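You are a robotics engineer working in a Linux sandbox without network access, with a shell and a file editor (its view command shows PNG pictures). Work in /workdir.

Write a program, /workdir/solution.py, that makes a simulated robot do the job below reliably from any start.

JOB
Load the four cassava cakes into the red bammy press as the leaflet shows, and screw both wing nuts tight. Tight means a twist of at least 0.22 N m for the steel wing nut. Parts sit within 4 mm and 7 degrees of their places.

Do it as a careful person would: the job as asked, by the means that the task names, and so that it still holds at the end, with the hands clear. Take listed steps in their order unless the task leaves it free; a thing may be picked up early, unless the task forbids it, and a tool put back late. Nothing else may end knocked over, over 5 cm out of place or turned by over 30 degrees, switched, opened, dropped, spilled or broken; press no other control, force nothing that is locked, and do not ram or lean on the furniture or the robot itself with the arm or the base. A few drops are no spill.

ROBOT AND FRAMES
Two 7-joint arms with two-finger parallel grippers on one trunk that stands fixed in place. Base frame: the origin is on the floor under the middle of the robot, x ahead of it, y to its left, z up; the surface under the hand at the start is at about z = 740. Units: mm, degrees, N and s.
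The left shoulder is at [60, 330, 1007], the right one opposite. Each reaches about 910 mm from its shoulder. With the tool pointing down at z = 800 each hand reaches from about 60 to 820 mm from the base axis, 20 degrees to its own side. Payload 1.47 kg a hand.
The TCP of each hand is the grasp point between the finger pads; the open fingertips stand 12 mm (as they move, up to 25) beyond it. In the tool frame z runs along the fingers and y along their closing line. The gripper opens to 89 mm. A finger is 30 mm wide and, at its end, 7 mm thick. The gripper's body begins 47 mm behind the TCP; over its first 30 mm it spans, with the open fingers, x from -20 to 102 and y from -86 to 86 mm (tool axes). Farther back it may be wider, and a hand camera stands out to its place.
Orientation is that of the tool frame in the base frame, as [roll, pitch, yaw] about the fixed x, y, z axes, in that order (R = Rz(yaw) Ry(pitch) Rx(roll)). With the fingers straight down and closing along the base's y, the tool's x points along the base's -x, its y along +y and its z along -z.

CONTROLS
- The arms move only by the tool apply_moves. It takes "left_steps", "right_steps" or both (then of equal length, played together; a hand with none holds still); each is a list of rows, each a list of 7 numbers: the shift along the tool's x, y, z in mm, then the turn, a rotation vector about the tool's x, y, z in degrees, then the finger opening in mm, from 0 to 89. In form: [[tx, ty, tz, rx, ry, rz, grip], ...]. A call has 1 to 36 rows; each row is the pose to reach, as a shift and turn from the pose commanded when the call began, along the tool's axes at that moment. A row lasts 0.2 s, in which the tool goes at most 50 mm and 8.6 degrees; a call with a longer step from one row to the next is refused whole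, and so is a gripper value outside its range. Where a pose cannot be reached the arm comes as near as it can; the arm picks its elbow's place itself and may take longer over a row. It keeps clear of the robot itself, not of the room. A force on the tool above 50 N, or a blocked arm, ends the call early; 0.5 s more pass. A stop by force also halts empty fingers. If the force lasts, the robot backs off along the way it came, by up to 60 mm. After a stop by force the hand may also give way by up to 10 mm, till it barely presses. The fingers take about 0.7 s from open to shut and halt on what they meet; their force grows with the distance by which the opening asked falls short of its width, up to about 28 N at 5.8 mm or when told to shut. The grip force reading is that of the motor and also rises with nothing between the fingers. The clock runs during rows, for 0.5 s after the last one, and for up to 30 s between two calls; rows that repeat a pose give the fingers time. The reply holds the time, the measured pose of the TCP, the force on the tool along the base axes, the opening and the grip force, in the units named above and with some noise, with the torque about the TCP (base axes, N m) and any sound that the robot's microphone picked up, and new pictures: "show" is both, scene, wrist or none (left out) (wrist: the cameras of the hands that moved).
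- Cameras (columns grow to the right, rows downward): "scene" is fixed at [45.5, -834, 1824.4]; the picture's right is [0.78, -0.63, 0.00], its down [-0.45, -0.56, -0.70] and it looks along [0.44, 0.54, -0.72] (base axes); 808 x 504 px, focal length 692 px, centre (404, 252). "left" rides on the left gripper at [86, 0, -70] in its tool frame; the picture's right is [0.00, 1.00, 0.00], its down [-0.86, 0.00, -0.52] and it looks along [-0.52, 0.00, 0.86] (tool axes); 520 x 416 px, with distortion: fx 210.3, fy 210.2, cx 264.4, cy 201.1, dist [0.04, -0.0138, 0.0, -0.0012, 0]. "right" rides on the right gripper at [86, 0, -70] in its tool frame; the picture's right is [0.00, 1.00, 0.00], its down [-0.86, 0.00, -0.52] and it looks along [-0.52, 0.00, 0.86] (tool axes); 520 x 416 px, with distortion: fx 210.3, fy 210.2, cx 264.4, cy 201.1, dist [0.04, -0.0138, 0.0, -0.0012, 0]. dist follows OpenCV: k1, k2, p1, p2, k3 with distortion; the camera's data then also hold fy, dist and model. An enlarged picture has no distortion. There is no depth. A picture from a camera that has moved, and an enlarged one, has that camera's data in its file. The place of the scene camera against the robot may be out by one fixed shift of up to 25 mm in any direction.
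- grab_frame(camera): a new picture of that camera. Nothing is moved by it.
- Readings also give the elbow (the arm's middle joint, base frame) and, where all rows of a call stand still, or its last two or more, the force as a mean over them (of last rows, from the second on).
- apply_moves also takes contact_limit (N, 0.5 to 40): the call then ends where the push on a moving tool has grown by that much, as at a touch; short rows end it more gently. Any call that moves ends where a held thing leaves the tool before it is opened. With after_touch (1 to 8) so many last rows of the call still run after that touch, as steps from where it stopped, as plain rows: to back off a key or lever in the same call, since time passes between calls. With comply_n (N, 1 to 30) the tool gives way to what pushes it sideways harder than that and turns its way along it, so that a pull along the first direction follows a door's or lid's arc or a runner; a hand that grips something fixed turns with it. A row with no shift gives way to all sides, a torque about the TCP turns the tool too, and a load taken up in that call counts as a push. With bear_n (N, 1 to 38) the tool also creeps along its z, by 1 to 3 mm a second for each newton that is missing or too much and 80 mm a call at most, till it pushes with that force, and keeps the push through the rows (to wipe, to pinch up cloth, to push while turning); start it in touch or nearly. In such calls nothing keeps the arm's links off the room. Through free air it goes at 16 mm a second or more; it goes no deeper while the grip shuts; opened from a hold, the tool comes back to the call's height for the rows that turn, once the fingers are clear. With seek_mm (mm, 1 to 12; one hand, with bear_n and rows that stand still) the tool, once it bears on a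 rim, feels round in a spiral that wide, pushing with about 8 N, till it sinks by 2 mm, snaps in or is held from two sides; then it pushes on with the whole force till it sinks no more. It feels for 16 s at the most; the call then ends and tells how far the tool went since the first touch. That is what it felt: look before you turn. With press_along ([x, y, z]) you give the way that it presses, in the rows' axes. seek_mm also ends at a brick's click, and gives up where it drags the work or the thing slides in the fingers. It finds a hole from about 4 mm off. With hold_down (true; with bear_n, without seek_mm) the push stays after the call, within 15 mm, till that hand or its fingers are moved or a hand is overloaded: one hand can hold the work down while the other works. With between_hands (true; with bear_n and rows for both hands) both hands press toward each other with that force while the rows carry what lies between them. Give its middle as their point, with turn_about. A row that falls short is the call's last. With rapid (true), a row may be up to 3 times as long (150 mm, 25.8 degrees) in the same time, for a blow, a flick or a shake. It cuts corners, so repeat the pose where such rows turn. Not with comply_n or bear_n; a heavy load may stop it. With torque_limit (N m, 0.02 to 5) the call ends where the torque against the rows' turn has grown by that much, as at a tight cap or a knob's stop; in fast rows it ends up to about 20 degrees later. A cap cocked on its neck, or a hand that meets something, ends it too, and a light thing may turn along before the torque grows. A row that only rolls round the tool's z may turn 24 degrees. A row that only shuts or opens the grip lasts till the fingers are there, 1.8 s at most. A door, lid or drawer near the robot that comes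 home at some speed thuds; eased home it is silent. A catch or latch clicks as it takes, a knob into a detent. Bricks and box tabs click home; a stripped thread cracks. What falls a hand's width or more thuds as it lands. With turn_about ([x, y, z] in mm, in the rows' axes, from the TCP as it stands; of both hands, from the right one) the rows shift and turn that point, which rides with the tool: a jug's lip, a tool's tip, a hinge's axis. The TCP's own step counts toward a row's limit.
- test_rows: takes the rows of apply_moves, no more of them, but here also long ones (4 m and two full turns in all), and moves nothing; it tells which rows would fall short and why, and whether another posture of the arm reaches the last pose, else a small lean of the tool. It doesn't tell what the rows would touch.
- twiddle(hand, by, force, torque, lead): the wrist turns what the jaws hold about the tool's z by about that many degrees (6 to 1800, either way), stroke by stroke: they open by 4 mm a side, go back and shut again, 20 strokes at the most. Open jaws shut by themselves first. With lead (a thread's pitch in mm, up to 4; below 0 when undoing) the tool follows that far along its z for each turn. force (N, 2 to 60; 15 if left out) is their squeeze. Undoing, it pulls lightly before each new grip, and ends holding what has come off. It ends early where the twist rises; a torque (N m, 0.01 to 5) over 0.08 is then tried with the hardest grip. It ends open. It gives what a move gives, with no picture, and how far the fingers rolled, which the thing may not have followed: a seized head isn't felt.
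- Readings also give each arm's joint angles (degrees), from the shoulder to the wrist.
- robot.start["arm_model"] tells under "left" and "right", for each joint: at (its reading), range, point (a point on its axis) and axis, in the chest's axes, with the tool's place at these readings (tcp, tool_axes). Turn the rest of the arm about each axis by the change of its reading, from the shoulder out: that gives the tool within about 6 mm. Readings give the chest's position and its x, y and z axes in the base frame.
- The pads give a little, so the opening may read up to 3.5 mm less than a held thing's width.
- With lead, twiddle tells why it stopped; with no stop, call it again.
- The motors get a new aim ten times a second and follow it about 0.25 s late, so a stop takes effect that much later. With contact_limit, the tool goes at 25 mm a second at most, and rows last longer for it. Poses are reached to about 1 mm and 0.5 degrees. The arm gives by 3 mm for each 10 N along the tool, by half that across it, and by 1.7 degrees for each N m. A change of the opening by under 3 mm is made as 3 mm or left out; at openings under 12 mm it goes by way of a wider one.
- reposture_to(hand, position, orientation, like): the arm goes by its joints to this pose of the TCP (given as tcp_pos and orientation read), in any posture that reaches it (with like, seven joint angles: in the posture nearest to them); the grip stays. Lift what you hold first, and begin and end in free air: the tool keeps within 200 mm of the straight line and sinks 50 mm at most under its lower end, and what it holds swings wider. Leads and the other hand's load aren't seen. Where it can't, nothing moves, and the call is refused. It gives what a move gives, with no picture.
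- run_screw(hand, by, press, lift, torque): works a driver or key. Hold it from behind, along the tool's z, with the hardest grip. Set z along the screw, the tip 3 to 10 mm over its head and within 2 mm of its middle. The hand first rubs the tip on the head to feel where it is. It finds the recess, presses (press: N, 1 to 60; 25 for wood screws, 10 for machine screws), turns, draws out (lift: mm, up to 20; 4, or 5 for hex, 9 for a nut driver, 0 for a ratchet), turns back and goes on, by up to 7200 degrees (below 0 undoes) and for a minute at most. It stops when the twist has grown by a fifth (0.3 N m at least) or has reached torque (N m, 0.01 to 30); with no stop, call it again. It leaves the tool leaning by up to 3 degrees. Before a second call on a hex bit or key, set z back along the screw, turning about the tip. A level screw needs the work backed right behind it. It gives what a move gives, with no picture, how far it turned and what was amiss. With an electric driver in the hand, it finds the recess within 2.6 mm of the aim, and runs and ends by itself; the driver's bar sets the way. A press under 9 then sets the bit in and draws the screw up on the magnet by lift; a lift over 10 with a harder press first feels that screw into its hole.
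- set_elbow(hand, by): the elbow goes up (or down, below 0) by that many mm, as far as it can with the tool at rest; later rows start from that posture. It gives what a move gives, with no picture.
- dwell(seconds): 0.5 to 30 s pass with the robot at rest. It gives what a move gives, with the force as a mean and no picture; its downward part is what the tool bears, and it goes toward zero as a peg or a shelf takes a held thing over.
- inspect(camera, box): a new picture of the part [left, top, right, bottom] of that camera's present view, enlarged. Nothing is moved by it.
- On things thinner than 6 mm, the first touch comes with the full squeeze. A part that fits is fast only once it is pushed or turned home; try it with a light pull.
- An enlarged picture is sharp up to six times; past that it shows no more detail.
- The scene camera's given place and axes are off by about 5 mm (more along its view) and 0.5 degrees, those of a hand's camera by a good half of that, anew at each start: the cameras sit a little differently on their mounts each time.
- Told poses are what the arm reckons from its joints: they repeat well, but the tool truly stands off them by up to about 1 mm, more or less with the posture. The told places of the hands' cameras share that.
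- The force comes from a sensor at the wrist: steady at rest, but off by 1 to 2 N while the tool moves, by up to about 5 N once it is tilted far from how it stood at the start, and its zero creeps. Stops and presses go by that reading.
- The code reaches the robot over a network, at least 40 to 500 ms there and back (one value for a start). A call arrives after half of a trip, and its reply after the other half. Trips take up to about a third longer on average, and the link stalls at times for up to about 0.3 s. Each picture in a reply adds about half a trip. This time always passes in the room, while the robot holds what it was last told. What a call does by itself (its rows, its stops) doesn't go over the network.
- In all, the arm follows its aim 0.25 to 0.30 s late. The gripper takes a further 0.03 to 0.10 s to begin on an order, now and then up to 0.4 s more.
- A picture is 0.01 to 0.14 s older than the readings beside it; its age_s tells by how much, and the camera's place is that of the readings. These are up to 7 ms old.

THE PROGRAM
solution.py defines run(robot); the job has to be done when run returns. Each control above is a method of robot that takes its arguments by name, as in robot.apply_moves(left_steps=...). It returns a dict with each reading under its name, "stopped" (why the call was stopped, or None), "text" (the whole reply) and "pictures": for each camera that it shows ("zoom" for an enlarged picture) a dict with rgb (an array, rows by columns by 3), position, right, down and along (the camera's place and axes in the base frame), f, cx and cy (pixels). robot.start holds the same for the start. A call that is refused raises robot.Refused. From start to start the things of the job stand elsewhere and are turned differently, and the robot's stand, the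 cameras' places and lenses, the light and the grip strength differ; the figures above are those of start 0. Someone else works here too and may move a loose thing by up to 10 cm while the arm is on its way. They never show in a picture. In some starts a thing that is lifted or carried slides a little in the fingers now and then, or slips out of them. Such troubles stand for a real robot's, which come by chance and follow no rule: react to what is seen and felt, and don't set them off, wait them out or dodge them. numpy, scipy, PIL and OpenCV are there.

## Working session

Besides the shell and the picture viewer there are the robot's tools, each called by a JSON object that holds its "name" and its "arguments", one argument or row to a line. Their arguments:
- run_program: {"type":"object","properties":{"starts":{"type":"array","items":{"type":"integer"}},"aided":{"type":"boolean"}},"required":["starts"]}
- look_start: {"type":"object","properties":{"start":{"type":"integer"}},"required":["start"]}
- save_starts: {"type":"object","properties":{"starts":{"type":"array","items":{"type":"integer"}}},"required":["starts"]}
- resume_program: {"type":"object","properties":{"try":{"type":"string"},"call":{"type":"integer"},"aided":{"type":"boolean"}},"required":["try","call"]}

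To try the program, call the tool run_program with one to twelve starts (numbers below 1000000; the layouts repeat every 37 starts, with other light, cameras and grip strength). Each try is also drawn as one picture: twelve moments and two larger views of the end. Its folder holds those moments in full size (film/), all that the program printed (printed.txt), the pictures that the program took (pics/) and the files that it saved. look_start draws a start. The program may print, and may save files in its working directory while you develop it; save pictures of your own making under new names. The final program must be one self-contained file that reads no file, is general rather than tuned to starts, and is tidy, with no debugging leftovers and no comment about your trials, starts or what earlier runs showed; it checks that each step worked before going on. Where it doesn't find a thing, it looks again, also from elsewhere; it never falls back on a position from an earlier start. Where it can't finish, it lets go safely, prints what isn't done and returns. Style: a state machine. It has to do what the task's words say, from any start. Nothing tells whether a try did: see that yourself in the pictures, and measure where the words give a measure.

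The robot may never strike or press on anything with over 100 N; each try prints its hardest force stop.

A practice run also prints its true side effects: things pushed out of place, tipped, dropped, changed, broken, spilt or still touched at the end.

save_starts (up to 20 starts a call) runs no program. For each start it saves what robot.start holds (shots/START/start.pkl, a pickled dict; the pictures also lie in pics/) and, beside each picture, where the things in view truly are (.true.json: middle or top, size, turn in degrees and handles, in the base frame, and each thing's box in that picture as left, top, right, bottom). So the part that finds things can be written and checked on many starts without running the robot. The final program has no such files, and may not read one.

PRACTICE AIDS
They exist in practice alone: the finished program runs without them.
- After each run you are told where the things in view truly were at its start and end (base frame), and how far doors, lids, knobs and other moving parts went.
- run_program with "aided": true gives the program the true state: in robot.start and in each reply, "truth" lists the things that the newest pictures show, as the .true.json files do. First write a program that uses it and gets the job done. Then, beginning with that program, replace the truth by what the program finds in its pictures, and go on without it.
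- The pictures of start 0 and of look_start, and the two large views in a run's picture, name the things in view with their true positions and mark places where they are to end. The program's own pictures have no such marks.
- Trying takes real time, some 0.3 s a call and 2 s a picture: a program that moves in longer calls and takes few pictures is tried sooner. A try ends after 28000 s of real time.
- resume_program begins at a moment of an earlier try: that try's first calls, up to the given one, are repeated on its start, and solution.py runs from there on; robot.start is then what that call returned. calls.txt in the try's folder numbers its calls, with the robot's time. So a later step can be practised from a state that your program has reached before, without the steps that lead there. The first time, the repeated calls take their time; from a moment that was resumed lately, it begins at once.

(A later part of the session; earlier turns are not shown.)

```bash
cd /workdir && ls && ls src dev && wc -l src/*.py
```

```text
__pycache__
dev
pics
runs
shots
solution.py
src
start0
tmp_a.py
tmp_b.py
view
dev:
__pycache__
barhole.py
barlook.py
base.py
build.py
built_040.py
built_044.py
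built_045.py
cakestat.py
devsol.py
dimfit.py
drawworld.py
ed.py
exp_cake.py
exp_close.py
exp_grab.py
exp_hang.py
exp_nut.py
exp_sag.py
firstlast.py
fix11.npy
fix11b.npy
harness.py
hook.sh
hook_drop.py
hook_edge.py
kin.py
lg.sh
lib.py
lint.py
mont.py
nutmap.py
nuttest.py
odd.sh
plantest.py
press.pkl
res.sh
seg.sh
sets.py
sm.sh
src_046
src_047
stray.py
straytest.py
studpic.py
studtest.py
studtop.py
survey_collect.py
surveytest.py
tr.py
vanish.py
vis.py
wedgetest.py

src:
a_head.py
b_shapes.py
c_view.py
d_world.py
e_hand.py
f_plan.py
g_job.py
   134 src/a_head.py
   212 src/b_shapes.py
   177 src/c_view.py
   489 src/d_world.py
   306 src/e_hand.py
   321 src/f_plan.py
   576 src/g_job.py
  2215 total
```

```bash
cd /workdir && cat src/g_job.py
```

```text
# ---------------------------------------------------------------- the job

# Places on the table over which the hands look, and the halves of the picture that they enlarge.
SURVEY = {"left": ((470, 260), (770, 220)), "right": ((480, -130), (780, -170), (720, -540), (460, -520))}
SURVEY_TWISTS = ((18.0, 25.0), (310.0, 320.0), (50.0, 65.0), (160.0, 180.0, 200.0))
TILES = ((10, 15, 270, 223), (250, 15, 510, 223))
ANY_TWIST = np.arange(40.0, 321.0, 20.0)

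# Heights of a cake's top over where it should be: the range of a flat one, and the least of one on the rim.
CAKE_FLAT, CAKE_ON_RIM, NUDGES = (-4.5, 2.5), 28.0, 3
# How far over its seat a part's foot may stop and still be in.
SEATING = {"ring": 3.0, "cake": 3.5, "plunger": 5.0, "bar": 4.0, "nut": 1.8}
# If it stops higher than this, the hand feels round for the hole.
FEELING = {**SEATING, "cake": np.inf, "nut": 0.6}
# A nut is turned by its hub; it may slip by the backlash before the pads meet its wings.
HUB, NUT_OPENING, BACKLASH = 18.0, 52.0, 24.0
# The twist (N m) at which the nuts are left, and the most that is used to draw a high bar home or to slacken a nut.
TIGHT, TIGHTEST, LOOSENING = 0.5, 0.8, 1.1
# A nut that gets tight this far over its place shows that the bar hangs on the stud; it is eased down so often.
HANGING, EASINGS = 1.7, 3
# A part that shifts in the fingers more often than this is put down and taken anew.
REPLANS = 2
# The job is given up after so many steps in which no part has gone in.
PATIENCE = 70


class Job:
    """The state machine: each state does one step and gives the name of the next."""

    def __init__(self, robot):
        self.robot, self.world, readings = robot, World(), dict(robot.start)
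        self.hands = [Hand(robot, name, readings, self.world) for name in ("right", "left")]
        self.planner = Planner(self.world, self.hands)
        self.hand, self.move, self.held = self.hands[0], None, None
        self.focus, self.lost, self.wedged = None, None, None
        self.surveys, self.steps, self.misses, self.replans, self.nudges, self.easings = 0, 0, 0, 0, 0, 0
        self.verified, self.run_down, self.tight, self.torque, self.reviewed = set(), set(), set(), TIGHT, False

    def run(self, state="prepare"):
        while state:
            stage(self, state)  #dev
            self.steps += 1
            try:
                state = getattr(self, state)() if self.steps < PATIENCE + 20 * (self.held is not None) else None
            except (Trouble, self.robot.Refused, ValueError, LookupError) as trouble:
                print(f"Step '{state}' did not work out: {trouble}")
                note("TROUBLE", trouble)  #dev
                self.misses += 1
                state = "recover" if state != "recover" else "choose" if self.held is None else "let_go"
        self.finish()

    def use(self, hand):
        """Gives this hand the table to itself."""
        for other in self.hands:
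            if other is not hand:
                other.park()
        if hand.winding > 60:
            hand.park()
        self.hand = hand

    def seat(self, part):
        """Books a part as being in its place."""
        self.world.parts = [other for other in self.world.parts
                            if other.slot is not None or np.linalg.norm(other.middle - part.middle) > 15] + [part]
        self.steps, self.nudges, self.planner.spoilt = 0, 0, []

    def prepare(self):
        """Brings both arms from wherever they start into their usual posture."""
        for hand in self.hands:
            hand.park()
        return "survey"

    # Finding

    def survey(self):
        """Looks over the whole table, and measures the cameras on the press the first time."""
        views, twists = [], SURVEY_TWISTS[self.surveys % len(SURVEY_TWISTS)]
        self.steps += 12
        for hand in reversed(self.hands):
            self.use(hand)
            for point in SURVEY[hand.name]:
                pose = hand.viewpoint(np.array([*point, TABLE]), 420, twists, 10)
                if pose:
                    hand.travel(pose, 89)
                    views += [(hand, hand.view(tile)) for tile in TILES]
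        self.surveys += 1
        if not all(hand.calibrated for hand in self.hands):
            self.world.find_fixtures([view for _, view in views])
            if "press" not in self.world.fixtures:
                return "survey"
            self.world.find_bar([view for _, view in views])
            for hand in self.hands:
                if not hand.calibrated:
                    self.use(hand)
                    hand.calibrate(0.7 if any(other.calibrated for other in self.hands) else 8)
                    note("calibrated", hand.name, hand.calibrated, hand.correction, self.world.press.p)  #dev
        views = [view.correct(hand.correction) for hand, view in views]
        self.world.find_fixtures(views)
        self.world.find_bar(views)
        for view in views:
            self.world.observe(view)
        for kind in set(self.world.missing()) - {"bar"}:
            for view in views:
                self.world.find_small_things(view, kind)
            if kind in self.world.missing():
                self.world.find_propped(views, kind)
        note("missing", self.world.missing(), " ".join(f"{p.kind[0]}{p.middle[:2].round().astype(int)}{round(p.pose.lean)}" for p in self.world.loose()))  #dev
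        return "choose"

    def watch(self, point, distance, radius, twists):
        """A picture of this point, by the hand in use if it can get to a place for it."""
        for hand in sorted(self.hands, key=lambda hand: hand is not self.hand):
            pose = hand.viewpoint(point, distance, twists)
            if pose:
                self.use(hand)
                hand.travel(pose, 89)
                return hand.look(point, radius)
        return None

    def search(self):
        """Looks round the place where a part was lost, from up to three sides."""
        kind, twists, views = self.lost, ANY_TWIST, []
        for distance, radius in ((400, 330),) * 2 if kind == "bar" else ((230, 125), (330, 190), (230, 125)):
            view = self.watch(self.focus, distance, radius, twists) if len(twists) else None
            if view is None:
                continue
            views.append(view)
            twists = twists[np.abs(twists - self.hand.twist) > 70]
            draw(view, SHAPES["press"], self.world.press)  #dev
            for slot in self.world.free_slots(kind) if kind == self.next_kind() else ():
                part = self.world.in_slot(view, kind, slot)
                if part:
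                    self.seat(part)
            if kind == "bar":
                self.world.find_bar([view])
            self.world.observe(view)
            if kind != "bar":
                self.world.find_small_things(view, kind)
            note("missing", self.world.missing())  #dev
            if kind not in self.world.missing():
                return "choose"
        if kind != "bar":
            self.world.find_propped(views, kind)
        for slot in self.world.open_slots(kind) if kind == "cake" == self.next_kind() and self.nudges < NUDGES else ():
            if any(self.world.filled(view, slot) for view in views):
                self.wedged = slot
                return "nudge"
        return "choose"

    def next_kind(self):
        return next((kind for kind in COUNT if self.world.free_slots(kind)), None)

    def surplus(self):
        """The kind that has just filled its slots, if one of its parts is still seen lying about."""
        kinds = [kind for kind in COUNT if self.world.seated(kind)][-1:]
        return next((kind for kind in kinds if kind not in self.verified | {"bar", "nut"}
                     and self.world.loose(kind) and not self.world.free_slots(kind)), None)

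    def verify(self):
        """Looks into each slot of the kind with a part too many, and forgets the parts that are not there."""
        self.lost = self.surplus()
        for slot, part in self.world.seated(self.lost).items():
            view = self.watch(part.middle, 230, 50, ANY_TWIST)
            if view and not (self.world.filled(view, slot) if self.lost == "cake"
                             else self.world.in_slot(view, self.lost, slot)):
                self.world.parts.remove(part)
                self.focus = part.middle
        if self.world.free_slots(self.lost):
            return "search"
        self.verified.add(self.lost)
        return "choose"

    def choose(self):
        kind = self.next_kind()
        if self.surplus():
            return "verify"
        if kind is None:
            return "screw"
        self.move = self.planner.plan(kind) if self.world.loose(kind) else None
        if self.move is None:
            return "survey"
        self.misses, self.replans = 0, 0
        note("move", self.move.part.kind, self.move.hand.name, self.move.slot, round(self.move.cost), self.move.part.middle, round(self.move.part.pose.lean), "tilt", round(180 - self.move.pick.lean), round(180 - self.move.place.lean))  #dev
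        return "fetch"

    # Moving a part

    def fetch(self):
        """Looks at the part from close by, and takes it."""
        move, hand, part = self.move, self.move.hand, self.move.part
        self.focus, self.lost = part.middle, part.kind
        if is_round(part.kind, part.pose):
            part.pose = Pose(part.pose.p, about_z(heading(move.pick.R[:, 1]) - 90))
        self.planner.spoilt.append(move.pick)
        self.use(hand)
        if part.kind == "bar" and move.slot is not None:
            self.sight_studs()
        hand.travel(move.pick.raised(HOVER), move.opening)
        before, part.sharpness = part.pose, 0.0
        view = hand.look(part.middle, 180 if part.kind == "bar" else 95)
        self.world.observe(view)
        draw(view, part.shape, part.pose)  #dev
        if part.last_view is not view:
            note("pick shift [0 0 0] False")  #dev
            self.world.parts = [other for other in self.world.parts if other is not part]
            return "search" if part.kind in self.world.missing() else "choose"
        change = turn_vector(part.pose.R @ before.R.T)
        pick = move.pick.turned(about_z(change[2]), self.focus).shifted(part.middle - self.focus)
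        pick = pick.raised(np.clip(move.pick.p[2] - pick.p[2], -2, 2))
        around, above = hand.gaps(pick.p[None], pick.R[None], move.opening, part)
        note("pick shift", pick.p - move.pick.p, change.round(), "gap", round(around.min(), 1))  #dev
        if around.min() < 0 or above.min() < -0.5 or flat_norm(change) > 12 or abs(change[2]) > 15:
            return "choose"
        hand.go_straight(pick.raised(42))
        hand.settle(pick.raised(42), 0.7)
        if hand.lower(pick, 6, 4) > 2:
            raise Trouble(f"the fingers met something on their way to the {part.kind}")
        if part.kind == "cake":
            hand.pinch(move.width)
        else:
            hand.set_opening(move.width - 9, rows=3)
        self.world.parts.remove(part)
        as_planned = hand.gripping and (-9 if part.kind == "cake" else -6) < hand.read("opening") - move.width < 3
        if not as_planned and not (part.kind == "nut" and not part.upright and hand.snatch()):
            raise Trouble(f"the fingers missed the {part.kind}")
        across, self.move = hand.pose.R[:, 1], move._replace(pick=pick)
        self.held = hand.pose.inverse() @ part.pose.shifted(across * dot(hand.pose.p - pick.p, across))
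        return "carry"

    def sight_studs(self):
        """Measures the studs from where the hand is going to hold the bar, which will hide them."""
        hand, press, shifts = self.hand, self.world.press, []
        hand.travel(self.move.place.raised(50), 89)
        studs = sorted((press((x, 0, STUD_TOP - TABLE)) for x in STUDS), key=lambda stud: flat_distance(stud, hand.pose.p))
        for stud in studs:
            view = hand.look(stud - 25 * UP, 40)
            screens = self.world.screens(stud, but=[SHAPES["press"]])
            shape = SHAPES["stud from above" if angle_between(view.eye - stud, UP) < 12 else "stud"]
            fit = view.locate(shape, [Pose(stud)], 7, (3, 3, 0.01, 0.01, 0.01, 0.01), screens)
            note("stud", round(fit.quality, 2), fit.count, fit.pose.p - stud)  #dev
            draw(view, shape, fit.pose, screens)  #dev
            if fit.quality < 0.5:
                break
            shifts.append(fit.pose.p - stud)
        if shifts:
            along = studs[1] - studs[0]
            angle = wrap(heading(along + shifts[-1] - shifts[0]) - heading(along))
            self.world.fixtures["press"] = press.turned(about_z(angle), studs[0]).shifted(shifts[0] * (1, 1, 0))

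    def carry(self):
        """Takes the part over its goal; under the bar it leaves what room it can for an end that sags."""
        hand, move, part = self.hand, self.move, self.move.part
        foot = (move.place @ self.held).p[2]
        goal = move.place.raised(50 if move.slot is None else RIM[part.kind] + 26 - foot)
        rooms = (60, 45, 30, 15) if part.kind == "bar" and not self.misses else ()
        room = next((room for room in rooms if hand.slack(goal.raised(room).p, goal.R) > 0), 0)
        load = self.held(skin(part.shape.solids, 12))
        hand.travel(goal.raised(room), load=np.vstack([load, load - room * UP @ goal.R]))
        return "set_down" if move.slot is None else "set_in"

    def fit_held(self):
        """A picture of the held part, and the fit of its outline."""
        hand, kind = self.hand, self.move.part.kind
        tool, shape = hand.pose, SHAPES["squeezed cake" if kind == "cake" else kind]
        expected, freedom = tool @ self.held, (3, 0.7, 3, 1.5, 6, 0.1 if kind == "cake" else 2)
        if kind == "bar":
            view = hand.look(expected((np.sign(expected.local(tool.p)[0]) * 125, 0, 0)), 80)
        else:
            view = hand.look(expected(shape.middle) - 14 * UP, 56)
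        fit = view.fit(shape, expected, freedom, frame=tool.R, reaches=FAR[1:])
        if fit.quality < 0.8:
            rolls = (-20, -10, 0, 10, 20) if kind == "nut" else (0,)
            poses = [(expected @ Pose(np.zeros(3), about_z(roll))).turned(turn(pitch * tool.R[:, 1]), tool.p).raised(-drop)
                     for roll, pitch, drop in product(rolls, range(-24, 25, 6), np.arange(-3, 13, 1.5))]
            fit = max(fit, view.locate(shape, poses, 3, freedom, frame=tool.R), key=lambda fit: fit.quality)
        if kind == "bar":
            # Its long edges do not tell how far it has slid along; the holes do.
            slid = [fit.pose @ Pose([x, 0, 0]) for x in range(-14, 15)]
            holes = view.locate(SHAPES["bar holes"], slid, 0, (1, 0.3, 0.01, 0.01, 0.01, 0.01), frame=fit.pose.R)
            fit = view.fit(shape, holes.pose, freedom, frame=tool.R, reaches=(0.7, 0.7)) if holes.quality > 0.4 else fit
        note("held", round(fit.quality, 2), fit.count, tool.local(fit.pose.p) - self.held.p, "lean", round(fit.pose.lean, 1))  #dev
< truncated lines 282-292 >
...ose @ self.held
        if not self.holding():
            raise Trouble(f"the {kind} has left the fingers")
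        view, fit = self.fit_held()
        if fit.quality < (FAIR_FIT if looks_like(view, kind, fit.pose) else 0.7):
            return None, False
        self.held = self.hand.pose.inverse() @ fit.pose
        return view, angle_between(fit.pose.axis, before.axis) > 6

    def measure_seat(self, view):
        """Where the held part is to sit, as this picture shows its seat, its stud or its ring (None: no ring)."""
        kind, slot = self.move.part.kind, self.move.slot
        screens = [(SHAPES[kind], self.hand.pose @ self.held)]
        if kind in ("cake", "plunger") and not self.world.sight_ring(view, slot, screens):
            return None
        seat = self.world.slot_pose(kind, slot)
        if kind not in ("ring", "nut"):
            return seat
        shape, start = SHAPES["seat" if kind == "ring" else "stud"], Pose([*seat.p[:2], RIM[kind]])
        screens += [(part.shape, part.pose) for part in self.world.parts if part.slot is not None]
        fit = view.locate(shape, [start], 5, (3, 3, 0.8, 0.01, 0.01, 0.01), screens)
        note("target", round(fit.quality, 2), fit.count, fit.pose.p - start.p)  #dev
        draw(view, shape, fit.pose, screens, True)  #dev
        return seat.shifted(fit.pose.p - start.p) if fit.quality > FAIR_FIT else seat

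    def change_goal(self, to_slot):
        self.replans += 1
        self.move = self.planner.replan(self.move, self.held, to_slot and self.replans <= REPLANS)
        note("new goal", self.move.slot, self.move.place.p, round(180 - self.move.place.lean))  #dev
        return "carry"

    def set_in(self):
        """Lines the part up with its place by one picture of both, and lowers it gently."""
        hand, move, kind = self.hand, self.move, self.move.part.kind
        view, shifted = self.measure_held()
        if shifted or view is None:
            return self.change_goal(shifted)
        seat = self.measure_seat(view)
        if seat is None:
            self.world.parts = [part for part in self.world.parts if (part.kind, part.slot) != ("ring", move.slot)]
            return self.change_goal(False)
        held = stood_up(hand.pose @ self.held)
        yaw = wrap(2 * (heading(seat.R[:, 0]) - heading(held.R[:, 0]))) / 2 if kind == "bar" else 0.0
        place = Pose(seat.p, about_z(yaw) @ held.R) @ self.held.inverse()
        entry = place.raised(RIM[kind] + 3 - FOOT[kind])
        hand.go_straight(entry, 6)
        hand.settle(entry)
        lift = max(0.0, FINGER_FLOOR[kind] - lowest_finger(place, move.width))
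        force, step = (2.5, 0.7) if kind == "cake" else (4, 0.7 if kind == "nut" else 1.5)
        hand.lower(place.raised(lift or -2), force, step)
        note("lowered: off", hand.pose.p - place.raised(lift).p, "lift", round(lift, 1))  #dev
        if hand.pose.p[2] - place.p[2] - lift > FEELING[kind]:
            hand.seek(4)
            note("sought: off", hand.pose.p - place.raised(lift).p)  #dev
        if kind == "bar" and hand.pose.p[2] - place.p[2] < 2 * SEATING[kind]:
            hand.wiggle()
            hand.lower(hand.pose.raised(place.p[2] - 2 - hand.pose.p[2]), force, step)
            note("wiggled: off", hand.pose.p - place.p)  #dev
        if hand.pose.p[2] - place.p[2] - lift > SEATING[kind]:
            raise Trouble(f"the {kind} does not go in")
        return "release"

    def set_down(self):
        """Puts the part on the table, to be taken again in a better way."""
        hand, move, part = self.hand, self.move, self.move.part
        view, shifted = self.measure_held()
        if shifted or view is None:
            return self.change_goal(False) if shifted and self.replans <= 2 * REPLANS else "let_go"
        held = move.place @ self.held
        floor = self.world.floor(held.p)
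        height = min(held(part.shape.corners)[:, 2].min(), lowest_finger(move.place, move.width) - 1.5) - floor
        hand.go_straight(move.place.raised(7 - height), 12)
        hand.lower(move.place.raised(-0.5 - height), 3, 1.0)
        held = hand.pose @ self.held
        pose = part.shape.resting(stood_up(held).R if held.lean < 42 else held.R, held(part.shape.middle), floor)
        self.world.parts.append(Part(part.kind, pose))
        return "release"

    def let_go(self):
        """Lowers a part that it cannot see, or can take nowhere, onto whatever is under it."""
        hand = self.hand
        self.move = self.move._replace(slot=None)
        hand.lower(hand.pose.raised(TABLE + 2 - lowest_finger(hand.pose, self.move.width)), 3, 3)
        return "release"

    def release(self):
        """Opens in two steps for a cake, and widely round a nut that sits loosely on its stud."""
        hand, move = self.hand, self.move
        self.focus = (hand.pose @ self.held)(move.part.shape.middle)
        width = max(move.width, hand.read("opening"))
        for gap in {"cake": (2, 8), "nut": (8 if move.slot is None else 30,)}.get(move.part.kind, (8,)):
            hand.set_opening(width + gap)
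        self.held, start = None, hand.pose
        hand.go(straight(start, start.raised(12), 4) + straight(start.raised(12), start.raised(60), 16))
        return "check"

    def check(self):
        """Looks whether the part has stayed where it was let go."""
        kind, slot = self.move.part.kind, self.move.slot
        if slot is None:
            self.world.observe(self.hand.look(self.focus, 95))
            return "search" if kind in self.world.missing() else "choose"
        seat = self.world.slot_pose(kind, slot)
        view = self.hand.look(seat(SHAPES[kind].middle), 200 if kind == "bar" else 50)
        part = self.world.in_slot(view, kind, slot)
        if part:
            self.seat(part)
            return "choose"
        if kind == "cake" and self.world.filled(view, slot):
            self.wedged = slot
            return "nudge"
        return "search"

    def nudge(self):
        """Feels with the shut fingers how high a cake lies in its ring, and rubs a wedged one flat."""
        seat = self.world.slot_pose("cake", self.wedged)
        flat = FOOT["plunger"] + fingertip(0)
        hand, over = self.planner.upright_stance(Pose([*seat.p[:2], flat + 42], tool_axes(0.0, 0.0)), ALL_ROUND, 20)
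        self.focus, self.lost = seat.p, "cake"
        self.nudges += 1
        self.use(hand)
        hand.travel(over, 0)
        hand.settle(over)
        for force in (3.0, 3.5, 4.0, 4.0, None):
            hand.lower(over.raised(-49), 2, 0.7)
            height = hand.pose.p[2] - flat
            note("nudged: height", round(height, 1))  #dev
            if not force or not CAKE_FLAT[1] < height < CAKE_ON_RIM:
                break
            hand.rub(Pose([*over.p[:2], hand.pose.p[2]], over.R), force)
            hand.go_straight(Pose([*over.p[:2], hand.pose.p[2] + 5], over.R), 3)
        hand.go_straight(over.raised(15), 12)
        hand.set_opening(70)
        if CAKE_FLAT[0] < height <= CAKE_FLAT[1]:
            self.seat(Part("cake", seat, slot=self.wedged))
            return "choose"
        return None if self.nudges >= NUDGES and CAKE_FLAT[1] < height < CAKE_ON_RIM else "search"

    def recover(self):
        """Draws back; tries again with a part that is still in the fingers, or else looks for it."""
        hand = self.hand
        if self.holding():
            hand.follow(straight(hand.pose, hand.pose.raised(np.clip(940 - hand.pose.p[2], 1, 32)), 6))
            if self.misses > 4:
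                return "let_go"
            return self.change_goal(False) if self.misses >= 2 else "carry"
        if self.held is not None:
            self.focus, self.held = (hand.pose @ self.held).p * (1, 1, 0) + PLATE_TOP * UP, None
        if hand.asked < 80:
            hand.set_opening(max(hand.asked, hand.read("opening")) + 12)
        hand.follow(straight(hand.pose, hand.pose.raised(np.clip(940 - hand.pose.p[2], 10, HOVER)), 10))
        return "search" if self.lost in self.world.missing() else "choose"

    # Screwing

    def measure_nut(self, slot):
        """Finds how a nut is turned and how far down its stud it has come."""
        nut = self.world.seated("nut")[slot]
        view = self.hand.look(nut.middle, 40)
        poses = [Pose(nut.pose.p, about_z(angle)).raised(rise) for angle in range(0, 180, 4) for rise in (-4, -2, 0, 2, 4)]
        fit = view.locate(nut.shape, poses, 5, (1.5, 1.5, 3, 2, 2, 20))
        note("nut", slot, round(fit.quality, 2), fit.count, fit.pose.p, round(heading(fit.pose.R[:, 0])), "lean", round(fit.pose.lean, 1))  #dev
        draw(view, nut.shape, fit.pose)  #dev
        if fit.quality < FAIR_FIT:
            self.world.parts.remove(nut)
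            self.focus, self.lost = nut.middle, "nut"
            raise Trouble("the nut is not on its stud")
        nut.pose = stood_up(fit.pose)
        return nut.pose.p[2]

    def over_nut(self, nut):
        """The hand, and its pose, whose pads close on the nut's hub with the wings between them."""
        tool = Pose(nut.pose.p + (5 + fingertip(HUB)) * UP, tool_axes(heading(nut.pose.R[:, 0]), 0.0))
        return self.planner.upright_stance(tool, np.array([0.0, 180.0]), NUT_OPENING, nut)

    def turn_nut(self, slot, height, step, torque, way=1):
        """Screws a nut down (way 1) or up (-1) to this height by half turns; gives the angle if it gets tight before."""
        nut = self.world.seated("nut")[slot]
        hand, tool = self.over_nut(nut)
        self.use(hand)
        hand.travel(tool.raised(45), NUT_OPENING)
        wanted = way * (self.measure_nut(slot) - height) / THREAD_PITCH * 360
        tool = min((Pose(nut.pose.p + (5 + fingertip(HUB)) * UP, tool_axes(heading(nut.pose.R[:, 0]) + half, 0.0))
                    for half in (0, 180)), key=lambda pose: pose.gap(hand.pose)[1])
        hand.go_straight(tool.raised(24), 10)
        hand.settle(tool.raised(24), 0.7)
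        if hand.lower(tool, 5, 3) > 2:
            raise Trouble("the fingers met something on their way to the nut")
        turned, tight = 0.0, False
        while not tight and turned < wanted - 10:
            if turned:
                hand.roll(-180 * way, 22.5, torque)
                hand.settle(Pose(tool.p - way * THREAD_PITCH * turned / 360 * UP, hand.pose.R), 0.9)
            hand.set_opening(HUB - 9)
            if not -4 < hand.read("opening") - HUB < 8:
                raise Trouble("the fingers missed the nut")
            before = hand.twist
            tight = hand.roll(way * np.clip(100 + way * hand.side * (before - 180), 15, wanted - turned + 5), step, torque)
            turned += abs(hand.twist - before) + 0.1
            hand.set_opening(NUT_OPENING)
        note("turned", round(turned), "of", round(wanted), tight)  #dev
        nut.pose = nut.pose.raised(-way * THREAD_PITCH * turned / 360)
        hand.go_straight(hand.pose.raised(45), 10)
        self.measure_nut(slot)
        return turned if tight else None

    def screw(self):
        """Runs both nuts down until they are nearly on the bar, so that it stays level."""
        for slot in sorted(set(self.world.seated("nut")) - self.run_down, reverse=self.hand.side > 0):
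            self.turn_nut(slot, BAR_TOP + 2.5, 22.5, 0.7 * TIGHT)
            self.run_down.add(slot)
        return "tighten"

    def nut_heights(self):
        return {slot: nut.pose.p[2] for slot, nut in self.world.seated("nut").items()}

    def tighten(self):
        """Tightens the nuts evenly and in turn, until neither gives any more and the bar is home."""
        heights = self.nut_heights()
        slot = max(set(heights) - self.tight, key=heights.get)
        even = np.clip(min(heights.values()) - 0.7, BAR_TOP - 4, BAR_TOP + 0.2)
        self.steps += 1
        turned = self.turn_nut(slot, BAR_TOP - 4 if self.tight else even, 5, self.torque)
        if turned is None:
            self.tight = set()
            return "tighten"
        heights = self.nut_heights()
        if heights[slot] > BAR_TOP + HANGING and self.easings < EASINGS:
            self.tight, self.easings = set(), self.easings + 1
            return "ease"
        self.tight = {slot} | (self.tight if turned < BACKLASH + 25 else set())
        if len(self.tight) < len(heights):
            return "tighten"
        if max(heights.values()) > BAR_TOP + 0.7 and self.torque < TIGHTEST:
            self.tight, self.torque = set(), TIGHTEST
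            return "tighten"
        self.tight = {slot for slot, height in heights.items() if height < BAR_TOP + HANGING}
        return "review"

    def ease(self):
        """Slackens both nuts, and sways the end of the bar that hangs on its stud until it drops."""
        heights, press = self.nut_heights(), self.world.press
        for slot in sorted(heights, key=heights.get):
            self.turn_nut(slot, max(heights[slot] + 0.5, BAR_TOP + 2.5), 5, LOOSENING, way=-1)
        height, _, width = HOLD["bar"]
        point = press((np.sign(STUDS[max(heights, key=heights.get)]) * 66, 0, FOOT["bar"] + height + 2 - TABLE))
        tool = grip_pose(point, heading(press.R[:, 0]), 0, FOOT["bar"] + 4, width)
        hand, tool = self.planner.upright_stance(tool, np.array([0.0, 180.0]), width + 14, self.world.seated("bar")[0])
        self.use(hand)
        hand.travel(tool.raised(50), width + 14)
        if hand.lower(tool, 5, 3) < 2:
            hand.set_opening(width - 9, rows=3)
            hand.wiggle()
            hand.set_opening(width + 14)
        hand.go_straight(tool.raised(50), 12)
        return "tighten"

    def review(self):
        """Draws back to where the hand's camera sees the whole press, and checks the bar."""
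        hand, middle = self.hands[0], self.world.slot_pose("bar", 0).p
        self.use(hand)
        hand.travel(hand.viewpoint(middle, 350, np.arange(230.0, 311, 20)) or hand.parking, 89)
        self.reviewed = self.world.in_slot(hand.look(middle, 200), "bar", 0) is not None
        return None

    def finish(self):
        """Tells what is not done, and in that case takes the hands out of the way."""
        undone = [f"{kind} {slot + 1} is not in its place" for kind in COUNT for slot in self.world.free_slots(kind)]
        undone += [f"nut {slot + 1} is not down and tight" for slot in range(COUNT["nut"]) if slot not in self.tight]
        if not undone:
            print("The press is loaded and both nuts are tight" + ("." if self.reviewed else "; the last look was unclear."))
            return
        print("Not done: " + "; ".join(undone) + ".")
        for hand in self.hands:
            try:
                if hand is self.hand and self.held is not None:
                    self.let_go()
                hand.set_opening(max(hand.asked, hand.read("opening") + 10))
                hand.park()
            except (Trouble, self.robot.Refused) as trouble:
                print(f"The {hand.name} arm stays where it is: {trouble}")


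def run(robot):
    Job(robot).run()
```

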